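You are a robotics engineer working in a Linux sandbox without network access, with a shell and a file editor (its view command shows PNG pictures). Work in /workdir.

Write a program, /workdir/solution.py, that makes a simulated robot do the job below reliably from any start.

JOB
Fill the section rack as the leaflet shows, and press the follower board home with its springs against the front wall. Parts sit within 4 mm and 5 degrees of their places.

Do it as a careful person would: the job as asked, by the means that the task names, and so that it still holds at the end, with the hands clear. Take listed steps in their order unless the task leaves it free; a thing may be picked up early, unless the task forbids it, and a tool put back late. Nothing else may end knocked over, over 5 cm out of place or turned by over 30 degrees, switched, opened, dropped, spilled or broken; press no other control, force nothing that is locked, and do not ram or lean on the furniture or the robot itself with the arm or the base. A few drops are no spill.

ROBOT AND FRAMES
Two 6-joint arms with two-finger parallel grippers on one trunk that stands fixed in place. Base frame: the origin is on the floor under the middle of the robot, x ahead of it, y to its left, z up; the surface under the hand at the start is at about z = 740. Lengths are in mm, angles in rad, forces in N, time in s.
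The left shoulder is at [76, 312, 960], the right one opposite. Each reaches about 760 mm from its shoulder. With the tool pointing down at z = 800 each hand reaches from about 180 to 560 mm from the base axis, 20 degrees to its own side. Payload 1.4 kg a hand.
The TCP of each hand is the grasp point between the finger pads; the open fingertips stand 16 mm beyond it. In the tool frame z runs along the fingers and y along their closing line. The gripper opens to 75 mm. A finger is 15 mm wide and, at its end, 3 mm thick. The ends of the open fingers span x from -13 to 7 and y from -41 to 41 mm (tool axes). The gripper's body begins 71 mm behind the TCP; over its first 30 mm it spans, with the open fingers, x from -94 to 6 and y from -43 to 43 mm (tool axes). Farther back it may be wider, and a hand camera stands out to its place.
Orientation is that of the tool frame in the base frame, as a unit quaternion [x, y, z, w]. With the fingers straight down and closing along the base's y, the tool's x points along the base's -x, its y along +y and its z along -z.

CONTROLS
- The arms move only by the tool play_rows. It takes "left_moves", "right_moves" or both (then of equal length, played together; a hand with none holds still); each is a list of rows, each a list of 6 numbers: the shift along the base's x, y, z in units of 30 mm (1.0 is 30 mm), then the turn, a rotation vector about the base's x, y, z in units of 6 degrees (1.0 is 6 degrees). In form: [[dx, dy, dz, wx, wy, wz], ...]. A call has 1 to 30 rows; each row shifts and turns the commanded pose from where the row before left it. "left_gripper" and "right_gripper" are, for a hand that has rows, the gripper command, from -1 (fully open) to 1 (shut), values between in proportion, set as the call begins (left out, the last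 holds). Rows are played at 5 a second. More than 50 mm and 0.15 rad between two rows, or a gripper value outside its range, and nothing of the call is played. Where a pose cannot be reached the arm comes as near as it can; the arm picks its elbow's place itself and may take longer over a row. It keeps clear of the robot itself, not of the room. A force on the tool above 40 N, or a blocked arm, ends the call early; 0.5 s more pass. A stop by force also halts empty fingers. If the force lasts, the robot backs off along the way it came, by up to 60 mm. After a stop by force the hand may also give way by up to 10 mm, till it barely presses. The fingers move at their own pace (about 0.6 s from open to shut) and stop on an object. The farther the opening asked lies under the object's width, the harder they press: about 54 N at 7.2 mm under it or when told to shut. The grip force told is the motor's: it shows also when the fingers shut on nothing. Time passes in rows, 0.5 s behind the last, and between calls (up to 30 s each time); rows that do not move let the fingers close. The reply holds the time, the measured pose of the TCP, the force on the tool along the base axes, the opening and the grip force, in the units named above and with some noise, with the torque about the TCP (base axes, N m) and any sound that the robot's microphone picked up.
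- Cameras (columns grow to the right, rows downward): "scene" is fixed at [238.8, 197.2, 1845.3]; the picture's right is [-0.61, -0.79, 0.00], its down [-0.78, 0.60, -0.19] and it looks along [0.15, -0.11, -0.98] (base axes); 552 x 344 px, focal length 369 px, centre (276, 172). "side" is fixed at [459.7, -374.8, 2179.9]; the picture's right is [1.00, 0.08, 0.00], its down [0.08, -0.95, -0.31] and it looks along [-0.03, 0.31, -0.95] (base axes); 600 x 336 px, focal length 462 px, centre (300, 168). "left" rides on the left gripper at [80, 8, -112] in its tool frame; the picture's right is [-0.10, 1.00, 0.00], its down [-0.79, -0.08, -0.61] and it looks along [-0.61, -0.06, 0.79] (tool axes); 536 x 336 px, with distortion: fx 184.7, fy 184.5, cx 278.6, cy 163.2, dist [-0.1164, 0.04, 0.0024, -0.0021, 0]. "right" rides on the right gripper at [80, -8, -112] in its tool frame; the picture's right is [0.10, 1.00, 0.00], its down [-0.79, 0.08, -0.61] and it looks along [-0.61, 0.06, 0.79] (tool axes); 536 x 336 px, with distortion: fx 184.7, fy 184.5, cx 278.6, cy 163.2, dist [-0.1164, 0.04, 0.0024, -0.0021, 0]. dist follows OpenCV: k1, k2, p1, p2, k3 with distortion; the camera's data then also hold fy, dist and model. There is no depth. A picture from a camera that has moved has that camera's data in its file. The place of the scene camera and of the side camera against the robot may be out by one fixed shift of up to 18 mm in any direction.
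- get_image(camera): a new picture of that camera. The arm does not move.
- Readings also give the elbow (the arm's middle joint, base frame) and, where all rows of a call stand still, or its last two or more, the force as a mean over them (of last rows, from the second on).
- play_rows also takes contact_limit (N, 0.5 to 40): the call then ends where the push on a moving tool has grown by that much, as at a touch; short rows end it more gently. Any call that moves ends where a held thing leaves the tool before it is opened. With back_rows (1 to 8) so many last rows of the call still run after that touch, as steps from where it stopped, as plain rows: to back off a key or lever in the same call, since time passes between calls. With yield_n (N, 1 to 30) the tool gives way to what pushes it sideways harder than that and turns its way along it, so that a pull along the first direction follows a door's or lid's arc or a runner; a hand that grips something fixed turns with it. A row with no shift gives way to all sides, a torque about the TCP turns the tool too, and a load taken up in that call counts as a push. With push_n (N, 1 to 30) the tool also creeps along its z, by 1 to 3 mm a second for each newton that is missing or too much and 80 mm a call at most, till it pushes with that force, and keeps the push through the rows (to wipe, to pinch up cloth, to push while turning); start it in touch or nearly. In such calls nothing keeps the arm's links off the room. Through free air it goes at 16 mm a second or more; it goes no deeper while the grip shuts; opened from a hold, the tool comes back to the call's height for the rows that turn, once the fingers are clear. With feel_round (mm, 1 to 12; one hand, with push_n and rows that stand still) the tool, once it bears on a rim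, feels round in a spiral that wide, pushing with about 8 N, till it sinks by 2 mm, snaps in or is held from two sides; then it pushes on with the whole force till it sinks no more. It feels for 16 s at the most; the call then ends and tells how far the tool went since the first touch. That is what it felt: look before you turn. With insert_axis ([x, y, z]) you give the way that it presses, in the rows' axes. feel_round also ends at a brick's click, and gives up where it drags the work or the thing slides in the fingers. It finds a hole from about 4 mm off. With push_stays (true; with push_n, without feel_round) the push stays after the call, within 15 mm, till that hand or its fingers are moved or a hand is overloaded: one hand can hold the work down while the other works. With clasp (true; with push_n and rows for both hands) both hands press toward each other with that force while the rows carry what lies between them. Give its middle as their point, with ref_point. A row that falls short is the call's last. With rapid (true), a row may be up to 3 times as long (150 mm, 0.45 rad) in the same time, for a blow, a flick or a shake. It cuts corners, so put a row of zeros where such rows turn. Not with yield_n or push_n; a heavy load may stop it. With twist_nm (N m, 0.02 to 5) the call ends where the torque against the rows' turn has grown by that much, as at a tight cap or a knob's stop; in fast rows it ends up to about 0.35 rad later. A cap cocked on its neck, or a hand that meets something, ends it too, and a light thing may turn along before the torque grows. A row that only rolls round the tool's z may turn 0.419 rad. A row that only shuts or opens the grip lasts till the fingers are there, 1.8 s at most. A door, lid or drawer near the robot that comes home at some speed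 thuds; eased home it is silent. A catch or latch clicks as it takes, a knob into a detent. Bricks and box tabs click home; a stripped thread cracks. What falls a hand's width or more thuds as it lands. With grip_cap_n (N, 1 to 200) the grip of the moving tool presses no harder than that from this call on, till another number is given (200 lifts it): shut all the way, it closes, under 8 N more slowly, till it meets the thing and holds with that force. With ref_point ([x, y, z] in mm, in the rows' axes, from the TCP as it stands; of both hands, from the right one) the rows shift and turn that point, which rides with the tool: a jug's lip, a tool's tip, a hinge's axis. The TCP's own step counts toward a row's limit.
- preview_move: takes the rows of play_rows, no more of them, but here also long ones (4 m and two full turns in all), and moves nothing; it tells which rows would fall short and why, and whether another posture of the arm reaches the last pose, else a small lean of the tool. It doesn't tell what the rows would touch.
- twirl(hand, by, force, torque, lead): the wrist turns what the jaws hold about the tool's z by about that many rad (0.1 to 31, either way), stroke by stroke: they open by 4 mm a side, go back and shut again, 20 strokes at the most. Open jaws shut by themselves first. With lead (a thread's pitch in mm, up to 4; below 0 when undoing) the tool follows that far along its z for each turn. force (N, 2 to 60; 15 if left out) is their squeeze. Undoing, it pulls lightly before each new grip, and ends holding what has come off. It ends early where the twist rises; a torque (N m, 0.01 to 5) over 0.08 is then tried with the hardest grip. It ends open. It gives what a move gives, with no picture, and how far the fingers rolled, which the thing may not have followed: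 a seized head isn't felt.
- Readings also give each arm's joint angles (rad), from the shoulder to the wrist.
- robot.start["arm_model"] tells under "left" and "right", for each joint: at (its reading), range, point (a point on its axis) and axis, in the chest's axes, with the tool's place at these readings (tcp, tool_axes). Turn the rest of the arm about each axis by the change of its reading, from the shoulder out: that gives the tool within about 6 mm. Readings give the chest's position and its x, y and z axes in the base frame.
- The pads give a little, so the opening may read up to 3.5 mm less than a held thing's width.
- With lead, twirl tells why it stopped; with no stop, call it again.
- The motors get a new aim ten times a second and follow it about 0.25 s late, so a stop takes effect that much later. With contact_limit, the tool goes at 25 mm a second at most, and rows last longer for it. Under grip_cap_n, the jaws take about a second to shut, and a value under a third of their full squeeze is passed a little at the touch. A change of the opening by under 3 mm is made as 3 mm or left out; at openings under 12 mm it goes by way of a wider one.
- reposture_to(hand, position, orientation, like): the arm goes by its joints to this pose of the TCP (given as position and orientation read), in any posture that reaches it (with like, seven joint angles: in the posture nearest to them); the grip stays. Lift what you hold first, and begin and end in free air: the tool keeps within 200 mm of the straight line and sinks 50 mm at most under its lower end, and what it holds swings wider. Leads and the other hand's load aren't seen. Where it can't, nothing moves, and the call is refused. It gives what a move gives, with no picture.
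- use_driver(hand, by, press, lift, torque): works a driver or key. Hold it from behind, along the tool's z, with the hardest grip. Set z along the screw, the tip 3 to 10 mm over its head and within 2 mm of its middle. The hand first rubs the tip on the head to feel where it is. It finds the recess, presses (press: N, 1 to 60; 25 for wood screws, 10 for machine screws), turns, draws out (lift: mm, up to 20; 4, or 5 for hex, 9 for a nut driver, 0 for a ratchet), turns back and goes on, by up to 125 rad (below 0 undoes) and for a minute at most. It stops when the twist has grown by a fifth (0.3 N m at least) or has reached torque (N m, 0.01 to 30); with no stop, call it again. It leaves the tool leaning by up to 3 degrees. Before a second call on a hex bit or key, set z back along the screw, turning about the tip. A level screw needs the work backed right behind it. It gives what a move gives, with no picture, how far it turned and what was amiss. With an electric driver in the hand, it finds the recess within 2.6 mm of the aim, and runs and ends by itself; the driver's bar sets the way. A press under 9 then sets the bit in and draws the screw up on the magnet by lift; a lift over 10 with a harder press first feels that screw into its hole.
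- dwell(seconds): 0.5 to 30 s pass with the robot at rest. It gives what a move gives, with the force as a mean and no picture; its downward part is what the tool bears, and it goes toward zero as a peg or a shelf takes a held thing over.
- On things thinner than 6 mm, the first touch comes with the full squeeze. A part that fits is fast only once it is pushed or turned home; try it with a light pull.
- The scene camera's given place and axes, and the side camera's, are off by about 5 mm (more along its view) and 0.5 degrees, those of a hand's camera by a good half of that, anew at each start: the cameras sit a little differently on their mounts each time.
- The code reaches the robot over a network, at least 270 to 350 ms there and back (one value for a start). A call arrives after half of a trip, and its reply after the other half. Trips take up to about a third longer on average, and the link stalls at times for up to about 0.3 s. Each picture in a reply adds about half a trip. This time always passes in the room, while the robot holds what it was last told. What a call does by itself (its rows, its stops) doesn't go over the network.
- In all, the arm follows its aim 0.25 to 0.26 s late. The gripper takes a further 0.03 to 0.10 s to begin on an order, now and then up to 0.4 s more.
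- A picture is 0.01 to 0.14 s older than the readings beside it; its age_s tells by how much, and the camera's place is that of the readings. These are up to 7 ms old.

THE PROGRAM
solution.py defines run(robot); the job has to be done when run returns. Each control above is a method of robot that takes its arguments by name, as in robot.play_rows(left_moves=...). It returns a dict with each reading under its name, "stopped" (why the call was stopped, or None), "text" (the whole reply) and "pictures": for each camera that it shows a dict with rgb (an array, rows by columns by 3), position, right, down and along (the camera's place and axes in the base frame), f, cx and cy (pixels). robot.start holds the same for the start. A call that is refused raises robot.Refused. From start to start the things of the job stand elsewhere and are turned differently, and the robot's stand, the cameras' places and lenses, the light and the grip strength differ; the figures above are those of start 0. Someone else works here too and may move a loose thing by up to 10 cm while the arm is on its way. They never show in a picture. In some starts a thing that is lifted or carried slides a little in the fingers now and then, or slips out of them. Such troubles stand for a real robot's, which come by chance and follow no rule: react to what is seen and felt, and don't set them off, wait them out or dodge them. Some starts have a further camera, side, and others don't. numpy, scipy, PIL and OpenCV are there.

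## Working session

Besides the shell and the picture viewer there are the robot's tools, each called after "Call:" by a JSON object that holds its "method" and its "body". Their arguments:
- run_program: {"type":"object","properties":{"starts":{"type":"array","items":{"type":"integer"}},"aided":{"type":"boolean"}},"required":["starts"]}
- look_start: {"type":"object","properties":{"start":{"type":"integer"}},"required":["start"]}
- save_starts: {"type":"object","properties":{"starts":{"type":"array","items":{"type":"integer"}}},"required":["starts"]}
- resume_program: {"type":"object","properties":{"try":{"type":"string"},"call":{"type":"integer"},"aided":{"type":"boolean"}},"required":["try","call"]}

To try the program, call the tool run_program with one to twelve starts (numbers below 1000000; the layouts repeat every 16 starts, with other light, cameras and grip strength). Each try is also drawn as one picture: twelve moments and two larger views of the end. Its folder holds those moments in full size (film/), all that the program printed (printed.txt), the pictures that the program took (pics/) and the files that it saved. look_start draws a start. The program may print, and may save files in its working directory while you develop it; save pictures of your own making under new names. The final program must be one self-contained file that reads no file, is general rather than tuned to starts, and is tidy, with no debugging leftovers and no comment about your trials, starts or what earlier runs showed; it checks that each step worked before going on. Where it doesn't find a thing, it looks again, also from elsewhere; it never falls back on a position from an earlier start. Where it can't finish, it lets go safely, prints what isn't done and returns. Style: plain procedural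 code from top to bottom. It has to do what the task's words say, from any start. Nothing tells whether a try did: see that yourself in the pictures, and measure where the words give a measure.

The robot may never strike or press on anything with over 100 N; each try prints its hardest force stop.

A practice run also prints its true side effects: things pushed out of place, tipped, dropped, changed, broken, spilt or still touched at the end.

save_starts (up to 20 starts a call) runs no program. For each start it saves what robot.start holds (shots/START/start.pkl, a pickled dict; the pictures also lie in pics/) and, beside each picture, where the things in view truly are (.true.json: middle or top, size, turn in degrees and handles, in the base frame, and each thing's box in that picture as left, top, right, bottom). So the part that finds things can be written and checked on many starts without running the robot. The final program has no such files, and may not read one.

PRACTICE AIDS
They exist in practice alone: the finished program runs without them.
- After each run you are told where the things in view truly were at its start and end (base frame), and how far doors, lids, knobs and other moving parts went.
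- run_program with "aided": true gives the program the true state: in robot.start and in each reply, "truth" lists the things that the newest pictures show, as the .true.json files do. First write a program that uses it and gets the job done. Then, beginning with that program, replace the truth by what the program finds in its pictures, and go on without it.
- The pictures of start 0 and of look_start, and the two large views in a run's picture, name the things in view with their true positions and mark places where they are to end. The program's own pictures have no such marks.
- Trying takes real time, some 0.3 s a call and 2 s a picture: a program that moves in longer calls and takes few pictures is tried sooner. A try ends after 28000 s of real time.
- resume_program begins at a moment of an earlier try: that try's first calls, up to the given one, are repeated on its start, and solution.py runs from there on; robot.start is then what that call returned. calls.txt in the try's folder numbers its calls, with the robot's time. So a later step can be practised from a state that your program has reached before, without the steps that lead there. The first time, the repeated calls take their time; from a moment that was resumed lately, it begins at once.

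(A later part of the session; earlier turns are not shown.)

```bash
cd /workdir; ls; wc -l src/*.py; cat build.sh; cat src/80_job.py
```

```text
__pycache__
aik.py
ba1.py
ba2.py
ba3.py
ba4.py
ba5.pkl
ba5.py
build.sh
core.py
e60.py
e61.py
e62.py
e63.py
e64.py
e65.py
e66.py
e70.py
e71.py
e72.py
e73.py
e74.py
ed.py
ex
ex.py
fit5.pkl
kin.py
lib0.py
mont.py
pics
plan_draw.py
retr.py
runs
shots
solution.py
src
src_old
src_v2
src_v3
src_v4
src_v5
src_v6
src_v7
src_v8
start0
summ.py
t1.py
t10.py
t11.py
t12.py
t13.py
t14.py
t15.py
t16.py
t17.py
t18.py
t19.py
t2.py
t20.py
t21.py
t22.py
t3.py
t30.py
t31.py
t32.py
t33.py
t34.py
t35.py
t36.py
t37.py
t38.py
t39.py
t4.py
t40.py
t41.py
t42.py
t43.py
t44.py
t45.py
t46.py
t5.py
t50.py
t51.py
t52.py
t53.py
t54.py
t55.py
t56.py
t57.py
t58.py
t59.py
t6.py
t60.py
t61.py
t62.py
t63.py
t64.pkl
t64.py
t65.py
t66.py
t67.py
t68.py
t69.py
t7.py
t70.py
t71.py
t72.py
t73.py
t74.py
t75.py
t8.py
t9.py
v
vis0.py
   182 src/10_geometry.py
   147 src/20_shapes.py
   323 src/30_vision.py
   254 src/35_search.py
   137 src/40_motion.py
   100 src/50_paths.py
   314 src/60_plan.py
   177 src/65_handle.py
   185 src/70_insert.py
   193 src/80_job.py
   145 src/dbg.py
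  2157 total
#!/bin/bash
# dev build: sources + helpers + the given run file
cat /workdir/src/[0-8]*.py /workdir/src/dbg.py "$@" > /workdir/solution.py
python3 -m py_compile /workdir/solution.py


# ---------------------------------------------------------------- the job

# The left camera's places and what it looks at; the right one's are their mirror images.
LOOKOUTS = (((220, 380, 1100), (420, 400, 800)), ((170, 300, 1090), (290, 150, 790)), ((230, 200, 1110), (430, 20, 830)),
            ((330, 280, 1060), (450, 20, 830)), ((330, 480, 1060), (460, 280, 800)), ((230, 520, 1070), (430, 500, 800)),
            ((340, 170, 1050), (560, 220, 800)), ((300, 240, 1060), (450, 430, 790)), ((210, 150, 1070), (310, 330, 790)))


def survey(W, stray):
    """Views of the whole table by the free hands, from places that stray from the lookouts by up to so much."""
    views = []
    for hand in free_hands(W):
        set_grip(W, hand, 75)
        for lookout in LOOKOUTS:
            eye, target = (np.array(lookout) + W['random'].uniform(-stray, stray, (2, 3)) * [1, 1, 0]) * [1, SIDE[hand], 1]
            if is_in_reach(W, hand, aim(W, hand, eye, target)):
                travel(W, hand, aim(W, hand, eye, target), CEILING + 32)
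                views.append(snap(W, hand))
        park(W, hand)
    return views


def note_table(W):
    """The stands stay where the boards were found. The table reaches as far as things stand on it, and on at its ends.

    Its back is left to the leaflet."""
    W['stands'] = [('stand', t['pose']) for t in loose(W) if t['kind'] in ('separator', 'follower')]
    feet = np.concatenate([apply(M, foot_points(kind))[:, :2] for kind, M in solids_but(W, None)])
    W['table'] = feet.min(0) - [0, 160], np.array([rack_of(W)['pose'][0, 3] + 90, feet[:, 1].max() + 160])


def take_stock(W):
    """Find the rack and, if both hands are free, the loose parts."""
    views = []
    for stray in (0, 30, 45):
        views += survey(W, stray)
        found = find_rack_again(W, views) if W['things'] else find_rack(W, views)
        if found and (len(free_hands(W)) < 2 or find_parts(W, views)):
            break
    need(found, 'the rack is not to be found')
    if 'table' not in W:
        note_table(W)


def clear_rack(W):
    """A section that has fallen upright into an open cell stays there. Any other on the rack is stood on the table."""
    for thing in loose(W, 'leaning section') if len(placed(W)) >= len(SLOTS) else []:
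        M = in_rack(W, thing)
        cells = [place for kind, places in STEPS if kind == 'section' for place in spins(kind, open_places(W, places))]
        place = min(cells, key=lambda place: apart('section', M, place))
        if (np.abs(untwist(inverse(place) @ M)) < spread_of(60, 25, 30, 15, 15, 15)).all():
            thing.update(kind='section', place=place)
            W['row'] = place[1, 3]
    while things := [t for t in loose(W) if gap([middle_of(t['kind'], t['pose'])], 'rack', rack_of(W)['pose']) < 20]:
        way = best_righting(W, things)
        need(way, 'a section lies on the rack and cannot be taken')
        move(W, way)


def bring_rack_near(W):
    """Drag the rack to where the arms are sure of its far places; sections in its way are moved aside first."""
    for _ in range(6):
        way = best_rack_move(W)
        if way is None:
            return
        swept, blockers = in_the_way(W, way['goal'])
        if blockers:
            aside = best_move(W, blockers, swept)
            need(aside, 'there is no room to bring the rack nearer')
            move(W, aside)
        else:
            drag(W, way)


def pick_up(W, kind, places):
    """Pick up a part for one of the places. A section that can't be held well for them is first stood up or elsewhere."""
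    rack = rack_of(W)['pose']
    least, hand, grasp = easiest_hold(W, rack, kind, places)
    way = best_way_in(W, kind, places)
    for _ in range(4 * (kind == 'section')):
        if way and way['cost'] < least + 5:
            break
        aside = best_move(W, loose(W, kind), [], (hand, grasp))
        if not aside and not way:
            aside = best_move(W, loose(W, kind), [], (other(hand), grasp)) or best_righting(W, loose(W))
        if not aside:
            break
        move(W, aside)
        way = best_way_in(W, kind, places)
    need(loose(W, kind), f'a {kind} is missing or cannot be stood up')
    if way:
        goal = rack @ arrival(W, way['hand'], kind, way['goal'])
    else:
        way = best_offer(W, loose(W, kind)[0], places) if kind == 'follower' else None
        need(way, f'no {kind} can be brought to its place')
        goal = way['goal']
    make_room(W, way, goal)
    grab(W, way)
    lift(W, way)


def fetch(W, kind, places):
    """Get a part into a hand that can bring it to one of the places. Returns the part and its place."""
    if len(free_hands(W)) == 2:
        pick_up(W, kind, places)
    thing = next(t for t in W['things'] if t['hand'])
    if kind != 'section' and best_place(W, thing, places)[0] == np.inf:
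        way = best_takeover(W, thing, thing['hand'], inverse(thing['pose']), places)
        if way:
            hand_over(W, way)
    return thing, best_place(W, thing, places)[1]


def fill_rack(W):
    if placed(W) and len(free_hands(W)) == 2:
        for hand in HANDS:
            watch(W, hand, [tool_of(W, other(hand))])
        seat_parts(W)
    for kind, places in STEPS:
        while open_places(W, places):
            insert(W, *fetch(W, kind, open_places(W, places)))
            seat_parts(W)


def clear_hands(W):
    """Let go of all but a part that is still safely carried, and draw the hands back."""
    for hand in HANDS:
        thing = held_by(W, hand)
        if thing and thing['place'] is not None:
            let_go(W, hand, thing['width'] + 5, rack_of(W)['pose'] @ thing['place'], PLAY[thing['kind']])
        elif thing and not is_gripping(W, hand, thing['width']):
            forget(W, [thing])
        elif not thing and W['reading'][hand + '_grasp_force'] > 5:
            set_grip(W, hand, W['opening'][hand] + 8)
        M = tool_of(W, hand)
        if hand in free_hands(W) and M[2, 3] < ceiling_for(W, hand, M) + 20 and is_in_reach(W, hand, M @ shift(z=-40)):
            back_off(W, hand)
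    for hand in sorted(HANDS, key=lambda hand: -SIDE[hand] * tool_of(W, hand)[1, 3]):
        park(W, hand)
        anchor(W, hand)


def put_back(W, kinds):
    for thing in [t for t in W['things'] if t['hand'] and t['kind'] in kinds]:
        set_down(W, thing, thing['home'])


def put_back_by_touch(W):
    """Lower what is still held until it bears on something, at the spot that it came from, and let it go."""
    for hand in set(HANDS) - set(free_hands(W)):
        thing = held_by(W, hand)
        travel(W, hand, true_tool(hand, W['cal'][hand], way_down(W, thing, thing['home'])[0]))
        read(W, W['robot'].play_rows(**{hand + '_moves': [[0, 0, -0.2, 0, 0, 0]] * 25}, contact_limit=15))
        W['command'][hand] = forward(hand, W['joints'][hand])
        let_go(W, hand, 75, thing['home'], standing(thing['kind'], 10, 5))


def work(W):
    """Returns whether the job is done. It is given up when several fresh looks in a row bring it no further."""
    progress = []
    while progress.count(len(placed(W))) < 4:
        progress.append(len(placed(W)))
        try:
            clear_hands(W)
            take_stock(W)
            put_back(W, ['section'])
            clear_rack(W)
            bring_rack_near(W)
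            fill_rack(W)
            return True
        except (Trouble, W['robot'].Refused) as trouble:
            print(f'Taking a fresh look, since {trouble}.')
    return False


def run(robot):
    W = new_world(robot)
    done = work(W)
    for attempt in range(4):
        try:
            if attempt > 1:
                put_back_by_touch(W)
            clear_hands(W)
            put_back(W, COUNT)
            clear_hands(W)
            break
        except (Trouble, robot.Refused) as trouble:
            print(f'The hands are not clear yet, since {trouble}.')
    if not done:
        missing = [kind for kind, places in STEPS for _ in open_places(W, places)]
        print('Not done:', f"still to go in: {', '.join(missing)}." if missing else 'the follower is not pressed home.')
```

```bash
cd /workdir; cat src/10_geometry.py src/20_shapes.py src/30_vision.py
```

```text
from itertools import islice, product

import cv2
import numpy as np
from scipy.fft import fft2, ifft2
from scipy.ndimage import gaussian_filter
from scipy.spatial import cKDTree
from scipy.spatial.transform import Rotation

HANDS = ('left', 'right')
TABLE = 740.0
DOWN = np.diag([-1.0, 1.0, -1.0, 1.0])


class Trouble(Exception):
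    """A step has not worked out."""


def need(condition, otherwise):
    if not condition:
        raise Trouble(otherwise)


# ---------------------------------------------------------------- poses

def pose(R=np.eye(3), p=(0, 0, 0)):
    M = np.eye(4)
    M[:3, :3], M[:3, 3] = R, p
    return M


def shift(x=0.0, y=0.0, z=0.0):
    return pose(p=(x, y, z))


def twist(v):
    """Pose from a shift (mm) and a rotation vector (rad)."""
    return pose(cv2.Rodrigues(np.array(v[3:], float))[0], v[:3])


def turn(x=0.0, y=0.0, z=0.0):
    """Pose from a rotation vector in degrees."""
    return twist(np.r_[0, 0, 0, np.radians([x, y, z])])


def about(axis, angles):
    """Poses turned about one axis (0, 1 or 2) by angles in rad."""
    M = np.zeros(np.shape(angles) + (4, 4)) + np.eye(4)
    a, b = (axis + 1) % 3, (axis + 2) % 3
    M[..., a, a] = M[..., b, b] = np.cos(angles)
    M[..., b, a], M[..., a, b] = np.sin(angles), -np.sin(angles)
    return M


def untwist(M):
    return np.r_[M[:3, 3], Rotation.from_matrix(M[:3, :3]).as_rotvec()]


def inverse(M):
    return pose(M[:3, :3].T, -M[:3, :3].T @ M[:3, 3])


def carry(M):
    """The matrix that takes a twist in the frame M to the same motion as a twist in M's parent frame."""
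    A = np.kron(np.eye(2), M[:3, :3])
    A[:3, 3:] = np.cross(M[:3, 3], M[:3, :3].T).T
    return A


def apply(M, points):
    return np.asarray(points, float) @ np.swapaxes(M[..., :3, :3], -1, -2) + M[..., None, :3, 3]


def spread_of(x, y, z, about_x, about_y, about_z):
    return np.r_[x, y, z, np.radians([about_x, about_y, about_z])]


def yaw_of(M):
    return np.degrees(np.arctan2(M[1, 0], M[0, 0]))


def upright(M, z):
    return shift(M[0, 3], M[1, 3], z) @ turn(z=yaw_of(M))


def grid(x0, x1, y0, y1, z0, z1, step=20.0):
    axes = [np.linspace(a, b, int(np.ceil((b - a) / step)) + 1) for a, b in ((x0, x1), (y0, y1), (z0, z1))]
    return np.stack(np.meshgrid(*axes), -1).reshape(-1, 3)


def between(A, B, step=10.0):
    """Poses on the straight way from A to B, without A."""
    v = untwist(inverse(A) @ B)
    n = int(max(np.linalg.norm(v[:3]), 200 * np.linalg.norm(v[3:])) / step) + 1
    return np.array([A @ twist(v * k / n) for k in range(1, n + 1)])


# ---------------------------------------------------------------- arms

SIDE = {'left': 1, 'right': -1}
Q_LOW = np.array([-2.583, -1.536, 0.035, -1.536, 0.035, -2.059])
Q_HIGH = np.array([3.019, 2.059, 3.054, 1.536, 3.107, 2.059])
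UPPER_ARM, FOREARM, FOREARM_BEND = 264.0, np.hypot(245, 60), np.arctan2(60, 245)
WRIST_LINK, WRIST_TO_TCP = 74.0, np.array([44.0, 0.0, 166.35])


def other(hand):
    return HANDS[hand == 'left']


def shoulder(hand):
    return np.array([60.0, 300.0 * SIDE[hand], 960.0])


def forward(hand, q):
    """Tool poses for joint angles (..., 6)."""
    s, q = SIDE[hand], np.asarray(q, float)
    heading, fore = -s * q[..., 0], q[..., 1] + q[..., 2] - FOREARM_BEND
    lean = np.pi - q[..., 1] - q[..., 2] - q[..., 3]
    r = 20 + UPPER_ARM * np.sin(q[..., 1]) + FOREARM * np.sin(fore) + WRIST_LINK * np.sin(lean)
    z = UPPER_ARM * np.cos(q[..., 1]) + FOREARM * np.cos(fore) - WRIST_LINK * np.cos(lean)
    M = about(2, heading) @ about(1, -lean) @ about(0, s * (q[..., 4] - np.pi / 2)) @ about(2, s * q[..., 5]) @ DOWN
    M[..., :3, 3] = (np.stack([r * np.cos(heading), r * np.sin(heading), z], -1)
                     + shoulder(hand) + M[..., :3, :3] @ WRIST_TO_TCP)
    return M


def backward(hand, M):
    """Joint angles for tool poses (..., 4, 4); the elbow is past its end where they are too far."""
    s, R = SIDE[hand], M[..., :3, :3]
    w = M[..., :3, 3] - R @ WRIST_TO_TCP - shoulder(hand)
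    heading = np.arctan2(w[..., 1], w[..., 0])
    c, n, d = np.cos(heading), np.sin(heading), R[..., 2]
    lean = np.arctan2(d[..., 0] * c + d[..., 1] * n, -d[..., 2])
    r = np.hypot(w[..., 0], w[..., 1]) - 20 - WRIST_LINK * np.sin(lean)
    z = w[..., 2] + WRIST_LINK * np.cos(lean)
    bend = np.arccos(np.clip((r * r + z * z - UPPER_ARM ** 2 - FOREARM ** 2) / (2 * UPPER_ARM * FOREARM), -1, 1))
    q2 = np.arctan2(r, z) - np.arctan2(FOREARM * np.sin(bend), UPPER_ARM + FOREARM * np.cos(bend))
    q3 = np.where(bend > 0.2, bend + FOREARM_BEND, -1.0)
    q4 = np.pi - lean - q2 - bend - FOREARM_BEND
    q5 = np.pi / 2 + s * np.arcsin(np.clip(d[..., 1] * c - d[..., 0] * n, -1, 1))
    x0 = np.stack([-np.cos(lean) * c, -np.cos(lean) * n, -np.sin(lean)], -1)
    q6 = -s * np.arctan2((np.cross(x0, R[..., 0]) * d).sum(-1), (x0 * R[..., 0]).sum(-1))
    return np.stack([-s * heading, q2, q3, q4, q5, q6], -1)


def slack(q):
    """How far (rad) the joints are from their nearest end."""
    return np.minimum(q - Q_LOW, Q_HIGH - q).min(-1)


def loads(q):
    """The arm's own weight on shoulder, elbow and wrist, each about 1 when stretched out."""
    upper, fore, hand = np.sin(q[..., 1]), np.sin(q[..., 1] + q[..., 2] - 0.15), np.sin(q[..., 1:4].sum(-1))
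    return np.stack([0.55 * upper + 0.4 * fore + 0.1 * hand, 0.8 * fore + 0.25 * hand, hand], -1)


# An arm's calibration: where the hand truly is, against what the motors read.
OFFSET, SAG, BASE, MOUNT, TRIM = slice(0, 6), slice(6, 9), slice(9, 15), slice(15, 21), slice(21, 27)
TRIM_SPREAD = spread_of(0.6, 0.6, 0.6, 0.2, 0.2, 0.2)
ARM_SPREAD = np.r_[np.radians([0.6, 0.8, 0.8, 3.5, 2.5, 3.0]), np.radians([0.5] * 3), spread_of(12, 8, 4, 0.4, 0.6, 0.1),
                   spread_of(2, 2, 3, 0.3, 0.3, 0.3), TRIM_SPREAD]


def joint_error(cal, q):
    error = np.zeros_like(q) + cal[OFFSET]
    error[..., 1:4] += cal[SAG] * (loads(q) - [0.6, 0.7, 0.0])
    return error


def base_of(hand, cal):
    return shift(*shoulder(hand)) @ twist(cal[BASE]) @ shift(*-shoulder(hand))


def true_tool(hand, cal, q):
    return base_of(hand, cal) @ forward(hand, q + joint_error(cal, q)) @ twist(cal[TRIM])


def joints_for(hand, cal, M):
    """Motor angles that put the tool truly at M."""
    q = backward(hand, inverse(base_of(hand, cal)) @ M @ inverse(twist(cal[TRIM])))
    return q - joint_error(cal, q - cal[OFFSET])


# ---------------------------------------------------------------- shapes
# Each thing has its origin in the middle of its foot, x along its length and z up.
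# The rack's x runs along the separators and its front wall is at -y. The follower's springs are at its -y.

RACK_HEIGHT, RACK_FLOOR, RACK_INNER = 116.0, 6.0, (109.0, 114.0)
SLOTS = (62.4, 11.0, -40.4)
HALF = {'rack': (121, 125), 'separator': (113, 1), 'follower': (108, 5), 'stand': (74, 22),
        'section': (54, 24), 'leaning section': (54, 24), 'tipped section': (54, 24), 'lying section': (54, 54)}
HEIGHT = {'rack': RACK_HEIGHT, 'separator': 88.0, 'follower': 108.0,
          'section': 108.0, 'leaning section': 108.0, 'tipped section': 108.0, 'lying section': 48.0}
FOOT = {kind: TABLE + 8 * (kind in ('separator', 'follower')) for kind in HEIGHT}
NOTCH = 19.4
PLAIN, TOP, GROOVE = 0, 1, 2

# A finger from its tip back: z, thickness and the x of its slanted edge, in the tool frame.
FINGER = np.array([(16, 2.5, -3), (0, 6.5, -9), (-20, 12.5, -25), (-40, 20.5, -43), (-52, 24, -60), (-62, 24, -94)])


def box(x0, x1, y0, y1, z0, z1):
    return [(x0, y0, z0), (x1, y1, z1)]


def outline(x, y, z, style):
    """A level rectangle, run so that its inside lies to the left."""
    c = [(-x, -y, z), (x, -y, z), (x, y, z), (-x, y, z)]
    return [(c[k], c[(k + 1) % 4], style) for k in range(4)]


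def shape_of(kind):
    """Edges (from, to, style) and solid boxes of a thing."""
    (x, y), h = HALF[kind], HEIGHT[kind]
    edges = outline(x, y, 0, PLAIN) + [((s * x, t * y, 0), (s * x, t * y, h), PLAIN) for s in (-1, 1) for t in (-1, 1)]
    boxes = [box(-x, x, -y, y, 0, h)]
    if kind == 'rack':
        a, b = RACK_INNER
        edges += outline(x, y, h, TOP) + [(q, p, style) for p, q, style in outline(a, b, h, TOP)]
        boxes = [box(-x, -a, -y, y, 0, h), box(a, x, -y, y, 0, h), box(-a, a, -y, -b, 0, h), box(-a, a, b, y, 0, h),
                 box(-14, 14, -b, b, 0, RACK_FLOOR), box(-a, -93, -b, b, 0, RACK_FLOOR), box(93, a, -b, b, 0, RACK_FLOOR)]
        for s in (-1, 1):
            edges += [((s * 14, -s * b, RACK_FLOOR), (s * 14, s * b, RACK_FLOOR), TOP),
                      ((s * 93, s * b, RACK_FLOOR), (s * 93, -s * b, RACK_FLOOR), TOP),
                      ((16, s * b, 0), (91, s * b, 0), PLAIN), ((-16, s * b, 0), (-91, s * b, 0), PLAIN)]
            edges += [((s * a, slot, 22), (s * a, slot, h - 8), GROOVE) for slot in SLOTS]
    elif kind in ('section', 'leaning section'):
        edges = [e for e in edges if e[0][0] == e[1][0]]
        boxes = [box(-x, x, -NOTCH, NOTCH, 0, h), box(-x, -46, -y, y, 0, h), box(46, x, -y, y, 0, h)]
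        for s in (-1, 1):
            edges += [((s * x, -s * y, h), (s * x, s * y, h), TOP),
                      ((s * 36, s * NOTCH, h), (-s * 36, s * NOTCH, h), TOP),
                      ((s * 53, s * y, h), (s * 47, s * y, h), TOP), ((-s * 47, s * y, h), (-s * 53, s * y, h), TOP),
                      ((s * 36, s * NOTCH, 0), (-s * 36, s * NOTCH, 0), PLAIN)]
    elif kind == 'tipped section':
        edges = outline(x, y, 0, PLAIN) + outline(x, y, h, TOP)
        edges += [((s * x, t * NOTCH, 18), (s * x, t * NOTCH, h - 18), PLAIN) for s in (-1, 1) for t in (-1, 1)]
        boxes = [box(-x, x, -NOTCH, NOTCH, 0, h), box(-x, x, -y, y, 0, 8), box(-x, x, -y, y, h - 8, h)]
    elif kind == 'lying section':
        edges = [e for e in edges if e[0][0] == e[1][0]]
        boxes = [box(-x, x, -y, y, 0, 24), box(-x, -51, -y, y, 0, h), box(51, x, -y, y, 0, h),
                 box(-x, x, -y, -51, 0, 24 + NOTCH), box(-x, x, 51, y, 0, 24 + NOTCH)]
        edges += outline(51, 51, 24.3, PLAIN)
        for s in (-1, 1):
            edges += [((s * x, -s * y, h), (s * x, s * y, h), TOP),
                      ((s * 36, s * y, 24 + NOTCH), (-s * 36, s * y, 24 + NOTCH), TOP),
                      ((s * 36, s * y, 24 - NOTCH), (-s * 36, s * y, 24 - NOTCH), PLAIN)]
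    else:
        edges += outline(x, y, h, TOP)
    return edges, boxes


def sampled(kind, step=5.0):
    """Points along the edges of a thing with their directions and styles, and its boxes."""
    edges, boxes = shape_of(kind)
    points, along, styles, numbers = [], [], [], []
    for number, (p, q, style) in enumerate(edges):
        d = np.subtract(q, p)
        n = max(2, int(np.linalg.norm(d) / step))
        points += [p + d * (k + 0.5) / n for k in range(n)]
        along += [d / np.linalg.norm(d)] * n
        styles += [style] * n
        numbers += [number] * n
    return {'points': np.array(points), 'along': np.array(along), 'style': np.array(styles),
            'edge': np.array(numbers), 'boxes': np.array(boxes, float)}


SHAPES = {kind: sampled(kind) for kind in HEIGHT}


def finger_points(side, opening):
    return np.array([(x, side * (opening / 2 + y), z) for z, thick, back in FINGER
                     for x in (back, 7) for y in (0, thick)], float)


def hand_boxes(opening):
    w = opening / 2
    return np.array([box(-94, 8, -46, 46, -220, -62), box(60, 102, -28, 28, -133, -89), box(-10, 7, -w - 7, w + 7, -5, 16),
                     box(-30, 7, -w - 14, w + 14, -25, -5), box(-62, 7, -w - 24, w + 24, -62, -25)], float)


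BODY = np.r_[grid(-94, 8, -46, 46, -101, -62), grid(55, 107, -33, 33, -138, -84), grid(-80, -8, -36, 36, -200, -125, 40)]
CORNERS = [(x, s * y, z) for s in (-1, 1)
           for x, y, z in ((102, 28, -133), (102, 28, -89), (-94, 46, -62), (-25, 42, -20), (0, 32, 16), (-80, 0, -200))]


def hand_points(opening):
    z = np.linspace(16, -62, 27)
    thick, back = (np.interp(-z, -FINGER[:, 0], FINGER[:, k]) for k in (1, 2))
    return np.concatenate([BODY] + [np.c_[7 + (back - 7) * u, side * (opening / 2 + thick * v), z]
                                    for side in (-1, 1) for u, v in ((0, 0), (0, 1), (0.5, 0.5), (1, 0))])


def body_room(hand, q):
    """How far the hand and its camera keep from the robot's shoulders and from the wider deck below them."""
    X = apply(forward(hand, q), CORNERS)
    return np.minimum(np.maximum(X[..., 0] - 170, X[..., 2] - 910), X[..., 0] - 110).min(-1)


def thing_points(kind):
    (x, y), h = HALF[kind], HEIGHT[kind]
    return grid(-x, x, -y, y, 0, h, 15.0)


def middle_of(kind, M):
    return apply(M, [(0, 0, HEIGHT[kind] / 2)])[0]


def foot_points(kind):
    x, y = HALF[kind]
    return grid(-x, x, -y, y, 0, 0, 15.0)


def clearance(points, solids):
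    """Least distance of points (..., n, 3) from the table and from solids (kind, pose); below 0 inside."""
    least = points[..., 2].min(-1) - TABLE
    for kind, M in solids:
        local = apply(inverse(M), points)
        for low, high in SHAPES[kind]['boxes']:
            out = np.abs(local - (low + high) / 2) - (high - low) / 2
            least = np.minimum(least, (np.linalg.norm(np.maximum(out, 0), axis=-1) + np.minimum(out.max(-1), 0)).min(-1))
    return least


def gap(points, kind, M):
    """Least level distance of points (..., n, 3) from the ground that a thing covers."""
    out = np.abs(apply(inverse(M), points)[..., :2]) - HALF[kind]
    return np.linalg.norm(np.maximum(out, 0), axis=-1).min(-1)


# ---------------------------------------------------------------- pictures

def project(view, X):
    """Pixels of points in the camera's frame, and their derivatives by those points."""
    z = np.maximum(X[:, 2], 1.0)
    x, y = X[:, 0] / z, X[:, 1] / z
    k1, k2, p1, p2, k3 = view['dist']
    r2 = np.minimum(x * x + y * y, 9.0)
    g, dg = 1 + r2 * (k1 + r2 * (k2 + r2 * k3)), 2 * (k1 + r2 * (2 * k2 + 3 * r2 * k3))
    uv = np.c_[x * g + 2 * p1 * x * y + p2 * (r2 + 2 * x * x), y * g + p1 * (r2 + 2 * y * y) + 2 * p2 * x * y]
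    a, b, c = g + dg * x * x, dg * x * y, g + dg * y * y
    D = np.stack([np.c_[a, b, -a * x - b * y], np.c_[b, c, -b * x - c * y]], 1) / z[:, None, None]
    return uv * view['focal'] + view['centre'], D * view['focal'][:, None]


def camera_of(picture):
    axes = np.array([picture['right'], picture['down'], picture['along']]).T
    return pose(Rotation.from_matrix(axes).as_matrix(), picture['position'])


def smoothed(rgb):
    image = cv2.GaussianBlur(rgb.astype(np.float32), (0, 0), 0.6)
    return image * (190 / np.percentile(image, 97))


def make_view(W, hand, picture):
    """A hand camera's picture with the arms' joints and the pixels that its own gripper leaves free."""
    joints = dict(W['joints'])
    joints[hand] = backward(hand, camera_of(picture) @ inverse(W['mount'][hand]))
    view = {'hand': hand, 'joints': joints, 'opening': dict(W['opening']), 'rgb': picture['rgb'],
            'image': smoothed(picture['rgb']), 'dist': picture['dist'], 'focal': np.array([picture['f'], picture['fy']]),
            'centre': np.array([picture['cx'], picture['cy']]) - 0.5}
    free = np.ones(view['image'].shape[:2], np.uint8)
    body = [(x, y, z) for x in (-40, 8) for y in (-46, 46) for z in (-62, -125)]
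    to_camera = inverse(W['mount'][hand] @ twist(W['cal'][hand][MOUNT]))
    for points in (finger_points(-1, W['opening'][hand]), finger_points(1, W['opening'][hand]), body):
        uv = project(view, apply(to_camera, points))[0]
        cv2.fillConvexPoly(free, cv2.convexHull(np.round(uv).astype(np.int32)), 0)
    view['free'] = cv2.erode(free, np.ones((7, 7), np.uint8), borderValue=0)
    return view


def pixels_at(image, uv):
    u, v = np.clip(uv + 0.5, 0, np.subtract(image.shape[1::-1], 1)).astype(int).T
    return image[v, u]


def is_free(view, uv):
    return pixels_at(view['free'], uv) > 0


def is_hidden(points, eye, solids, beyond=1.0):
    """Which rays from the eye meet one of the solids (boxes, pose) before they reach their points."""
    hidden = np.zeros(len(points), bool)
    for boxes, M in solids:
        back = inverse(M)
        start = apply(back, [eye])
        ray = (apply(back, points) - start + 1e-9).T[:, None]
        t0, t1 = (boxes[:, 0] + 0.2 - start).T[..., None] / ray, (boxes[:, 1] - 0.2 - start).T[..., None] / ray
        enter, leave = np.minimum(t0, t1).max(0), np.maximum(t0, t1).min(0)
        hidden |= ((enter < leave) & (leave > 0) & (enter < beyond)).any(0)
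    return hidden


def is_doubled(uv, normal, length, owner, edge):
    """Which points of a thing fall on another of its edges that shows at a larger scale."""
    a, b = cKDTree(uv).query_pairs(6, output_type='ndarray').T
    same = ((owner[a] == owner[b]) & (edge[a] != edge[b]) & (np.abs((normal[a] * normal[b]).sum(1)) > 0.95)
            & (np.abs(((uv[a] - uv[b]) * normal[a]).sum(1)) < 1))
    return np.isin(np.arange(len(uv)), np.where(length[a] < length[b], a, b)[same])


def find_edges(view, uv, normal, style, reach):
    """Offset (px) of the likeliest picture edge along each normal, and a weight for it."""
    steps = np.arange(-np.ceil(reach.max()) - 2.5, np.ceil(reach.max()) + 2.6, 0.5)
    colour = 0
    for aside in (-1.2, 0, 1.2):
        xy = uv[:, None] + normal[:, None] * steps[:, None] + aside * (normal[:, ::-1] * [1, -1])[:, None]
        xy = xy.astype(np.float32)
        colour = colour + cv2.remap(view['image'], xy[..., 0], xy[..., 1], cv2.INTER_LINEAR,
                                    borderMode=cv2.BORDER_REPLICATE) / 3
    change = colour[:, 6:-2] - colour[:, 2:-6]
    strength = np.linalg.norm(change, axis=2)
    strength = np.where(((style == TOP) & (reach > 3))[:, None] & (change[..., 0] > 0), 0.25 * strength, strength)
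    groove = 1.5 * (colour[:, :-8, 0] + colour[:, 8:, 0] - 2 * colour[:, 4:-4, 0])
    strength = np.where((style == GROOVE)[:, None], np.maximum(groove, 0), strength)
    steps = steps[5:-5]
    before, here, after = strength[:, :-2], strength[:, 1:-1], strength[:, 2:]
    score = ((here >= before) & (here > after) & (np.abs(steps) <= reach[:, None])) * np.minimum(here, 40)
    score = score * np.exp(-(steps / reach[:, None]) ** 2)
    at = np.arange(len(uv)), score.argmax(1)
    fine = 0.25 * (before[at] - after[at]) / np.minimum(before[at] - 2 * here[at] + after[at], -1e-6)
    return steps[at[1]] + np.clip(fine, -0.25, 0.25), np.clip((here[at] - 5) / 14, 0, 1) * (score[at] > 0)


# ---------------------------------------------------------------- the estimate of arms and things
# One Kalman filter holds both arms' calibrations and the poses of all things. A held thing's pose is
# kept in its tool's frame.

ARM_AT = {'left': slice(0, 27), 'right': slice(27, 54)}


def standing(kind, mm, degrees):
    """How unsure the pose of a thing is that stands on the table or in its stand."""
    sway = {'separator': 1.5, 'follower': 0.8}.get(kind, 0.05)
    return spread_of(mm, mm, 0.1, sway, 0.05, degrees)


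def unsettle(W, things, frame, spread):
    """Allow for these things having moved together, by a twist of a frame given beside their poses."""
    A = np.zeros((len(W['cov']), 6))
    for thing in things:
        A[thing['at']] = carry(inverse(thing['pose']) @ frame) * spread
    W['cov'] = W['cov'] + A @ A.T


def put_at(W, thing, M, spread, frame=None):
    """Forget what was known of a thing's pose."""
    thing['pose'] = M
    W['cov'][thing['at'], :] = W['cov'][:, thing['at']] = 0
    unsettle(W, [thing], M if frame is None else frame, spread)


def add_thing(W, kind, M, spread):
    n = len(W['cov'])
    W['cov'] = np.pad(W['cov'], (0, 6))
    thing = {'at': slice(n, n + 6), 'kind': kind, 'hand': None, 'place': None, 'seen': (0, 0.0)}
    put_at(W, thing, M, spread)
    W['things'].append(thing)
    return thing


def forget(W, things):
    kept = [t for t in W['things'] if t not in things]
    at = np.r_[tuple(ARM_AT.values()) + tuple(t['at'] for t in kept)]
    W['things'], W['cov'] = kept, W['cov'][np.ix_(at, at)]
    for number, thing in enumerate(kept):
        thing['at'] = slice(54 + 6 * number, 60 + 6 * number)


def rack_of(W):
    return W['things'][0]


def held_by(W, hand):
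    return next((t for t in W['things'] if t['hand'] == hand), None)


def free_hands(W):
    return [hand for hand in HANDS if not held_by(W, hand)]


def placed(W):
    return [t for t in W['things'] if t['place'] is not None and not t['hand']]


def loose(W, kind=None):
    return [t for t in W['things'][1:] if t['place'] is None and not t['hand'] and kind in (None, t['kind'])]


def moved_to(W, thing, M, spread):
    """Note that a standing thing is now at about M. The rack takes its parts along."""
    things = [thing] + placed(W) * (thing['kind'] == 'rack')
    motion = twist(untwist(M @ inverse(thing['pose'])))
    for t in things:
        t['pose'] = motion @ t['pose']
    unsettle(W, things, M, spread)


def tool_of(W, hand):
    return true_tool(hand, W['cal'][hand], W['joints'][hand])


def pose_of(W, thing):
    return tool_of(W, thing['hand']) @ thing['pose'] if thing['hand'] else thing['pose']


def eye_of(W, view):
    hand = view['hand']
    cal = W['cal'][hand]
    return true_tool(hand, cal, view['joints'][hand]) @ W['mount'][hand] @ twist(cal[MOUNT])


def tool_slopes(hand, cal, q):
    """The tool's twist in its own frame per unit of each calibration value."""
    moved = inverse(true_tool(hand, cal, q)) @ np.array([true_tool(hand, cal + d, q) for d in np.eye(len(cal)) * 1e-5])
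    return np.c_[moved[:, :3, 3], moved[:, 2, 1], moved[:, 0, 2], moved[:, 1, 0]].T / 1e-5


def slopes_in(M, points, pull):
    """Change of pull . point per twist of the frame M, for points that ride in it."""
    local = pull @ M[:3, :3]
    return np.c_[local, np.cross(apply(inverse(M), points), local)]


def edge_points(W, view, things, dx):
    """The edge points of things that a view should show, with the estimate moved by dx."""
    hand = view['hand']
    if 'slopes' not in view:
        view['slopes'] = {h: tool_slopes(h, W['cal'][h], view['joints'][h]) for h in HANDS}
    cal = {h: W['cal'][h] + dx[ARM_AT[h]] for h in HANDS}
    tools = {h: true_tool(h, cal[h], view['joints'][h]) for h in HANDS}
    eye = tools[hand] @ W['mount'][hand] @ twist(cal[hand][MOUNT])
    poses = {id(t): tools.get(t['hand'], np.eye(4)) @ t['pose'] @ twist(dx[t['at']]) for t in W['things']}
    frames = [poses[id(t)] for t in things]
    shapes = [SHAPES[t['kind']] for t in things]
    owner = np.repeat(np.arange(len(things)), [len(shape['edge']) for shape in shapes])
    points = np.concatenate([apply(M, shape['points']) for M, shape in zip(frames, shapes)])
    along = np.concatenate([shape['along'] @ M[:3, :3].T for M, shape in zip(frames, shapes)])
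    style, edge = (np.concatenate([shape[key] for shape in shapes]) for key in ('style', 'edge'))
    X = apply(inverse(eye), points)
    uv, D = project(view, X)
    tangent = np.einsum('nij,nj->ni', D, along @ eye[:3, :3])
    length = np.linalg.norm(tangent, axis=1)
    keep = (X[:, 2] > 20) & (length > 0.15) & is_free(view, uv)
    solids = [(SHAPES[t['kind']]['boxes'], poses[id(t)]) for t in W['things']]
    solids += [(hand_boxes(view['opening'][h]), tools[h]) for h in HANDS if h != hand]
    keep[keep] = ~is_hidden(points[keep], eye[:3, 3], solids)
    for number, t in enumerate(things):
        if t['kind'] == 'separator':
            # of a thin board's twin edges only the outline counts, and its ends don't when it is seen edge-on
            if abs(apply(inverse(frames[number]), [eye[:3, 3]])[0, 1]) < 30:
                keep &= (owner != number) | (np.abs(along @ frames[number][:3, 0]) > 0.9)
            mine = keep & (owner == number)
            keep[mine] = ~is_hidden(points[mine], eye[:3, 3], [(shapes[number]['boxes'], frames[number])], np.inf)
    normal = tangent[:, ::-1] * [-1, 1] / (length[:, None] + 1e-9)
    keep[keep] = ~is_doubled(uv[keep], normal[keep], length[keep], owner[keep], edge[keep])
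    points, owner, normal = points[keep], owner[keep], normal[keep]
    pull = np.einsum('ni,nij->nj', normal, D[keep]) @ eye[:3, :3].T
    J = np.zeros((len(points), len(dx)))
    J[:, ARM_AT[hand]] = -slopes_in(tools[hand], points, pull) @ view['slopes'][hand]
    J[:, ARM_AT[hand]][:, MOUNT] = -slopes_in(eye, points, pull)
    for number, t in enumerate(things):
        mine, carrier = owner == number, t['hand']
        if carrier:
            J[mine, ARM_AT[carrier]] += slopes_in(tools[carrier], points[mine], pull[mine]) @ view['slopes'][carrier]
        J[mine, t['at']] = slopes_in(frames[number], points[mine], pull[mine])
    return uv[keep], normal, style[keep], J, owner, edge[keep]


def fit(W, views, things, dx, reaches):
    """Move the estimate until the things' edges lie on those of the views.

    Returns the move, the new covariance, and each thing's count of points and share of matched ones."""
    prior = np.linalg.inv(W['cov'])
    for limit in reaches:
        rows = []
        for view in views:
            uv, normal, style, J, owner, edge = edge_points(W, view, things, dx)
            if len(uv):
                doubt = np.sqrt(((J @ W['cov']) * J).sum(1))
                reach = np.clip(3 * doubt + 1, 2, limit)
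                offset, weight = find_edges(view, uv, normal, style, reach)
                # points of one edge share their errors
                _, group, size = np.unique(owner * 100 + edge, return_inverse=True, return_counts=True)
                rows.append((J, offset, weight, owner, reach, 1 / (0.25 + 0.06 * size[group])))
        if not rows:
            return dx, W['cov'], [(0, 0.0)] * len(things)
        J, offset, weight, owner, reach, trust = (np.concatenate(column) for column in zip(*rows))
        step = np.zeros_like(dx)
        for _ in range(4):
            w = trust * weight / (1 + ((offset - J @ step) / (reach / 3)) ** 2)
            information = prior + J.T @ (J * w[:, None])
            step = np.linalg.solve(information, J.T @ (w * offset) - prior @ dx)
        dx = dx + step
    match = np.minimum(2 * weight, 1) * np.exp(-(offset - J @ step) ** 2)
    seen = [(int((owner == k).sum()), match[owner == k].sum() / max(1, (owner == k).sum())) for k in range(len(things))]
    return dx, np.linalg.inv(information), seen


def age_trims(W, joints):
    """The small remainder of an arm's calibration holds only near the posture where it was seen."""
    for hand in HANDS:
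        keep = np.exp(-0.03 - np.linalg.norm(joints[hand] - W['trimmed_at'][hand]) / 0.4)
        at = slice(ARM_AT[hand].start + TRIM.start, ARM_AT[hand].stop)
        W['cal'][hand][TRIM] *= keep
        W['cov'][at, :] *= keep
        W['cov'][:, at] *= keep
        W['cov'][at, at] += np.diag((1 - keep ** 2) * TRIM_SPREAD ** 2)
    W['trimmed_at'] = joints


def merit(seen):
    return sum(count * (share - 0.3) for count, share in seen)


def is_seen(thing, least=0.45):
    count, share = thing['seen']
    return count >= 15 and share > least


def update(W, views, things, tries=1):
    """Take views of one moment into the estimate. Things that don't show where expected are left out."""
    age_trims(W, views[0]['joints'])
    root = np.linalg.cholesky(W['cov'])
    starts = [root @ W['random'].normal(size=len(root)) * (k > 0) for k in range(tries)]
    dx, cov, seen = max((fit(W, views, things, start, (14, 9, 6, 4, 2.5, 2)) for start in starts),
                        key=lambda result: merit(result[2]))
    for thing, result in zip(things, seen):
        thing['seen'] = result
    good = [t for t in things if is_seen(t)]
    if good:
        dx, cov, _ = fit(W, views, good, dx, (2.5, 2))
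        W['cov'] = (cov + cov.T) / 2
        for hand in HANDS:
            W['cal'][hand] += dx[ARM_AT[hand]]
        for thing in W['things']:
            thing['pose'] = thing['pose'] @ twist(dx[thing['at']])
    return merit(seen)


def fork(W):
    """A copy of the estimate to try something on."""
    return dict(W, cal={hand: W['cal'][hand].copy() for hand in HANDS}, cov=W['cov'].copy(),
                things=[dict(thing) for thing in W['things']])


def adopt(W, trial):
    for thing, copy in zip(W['things'], trial['things']):
        thing.update(copy)
    W.update(trial, things=W['things'])
```

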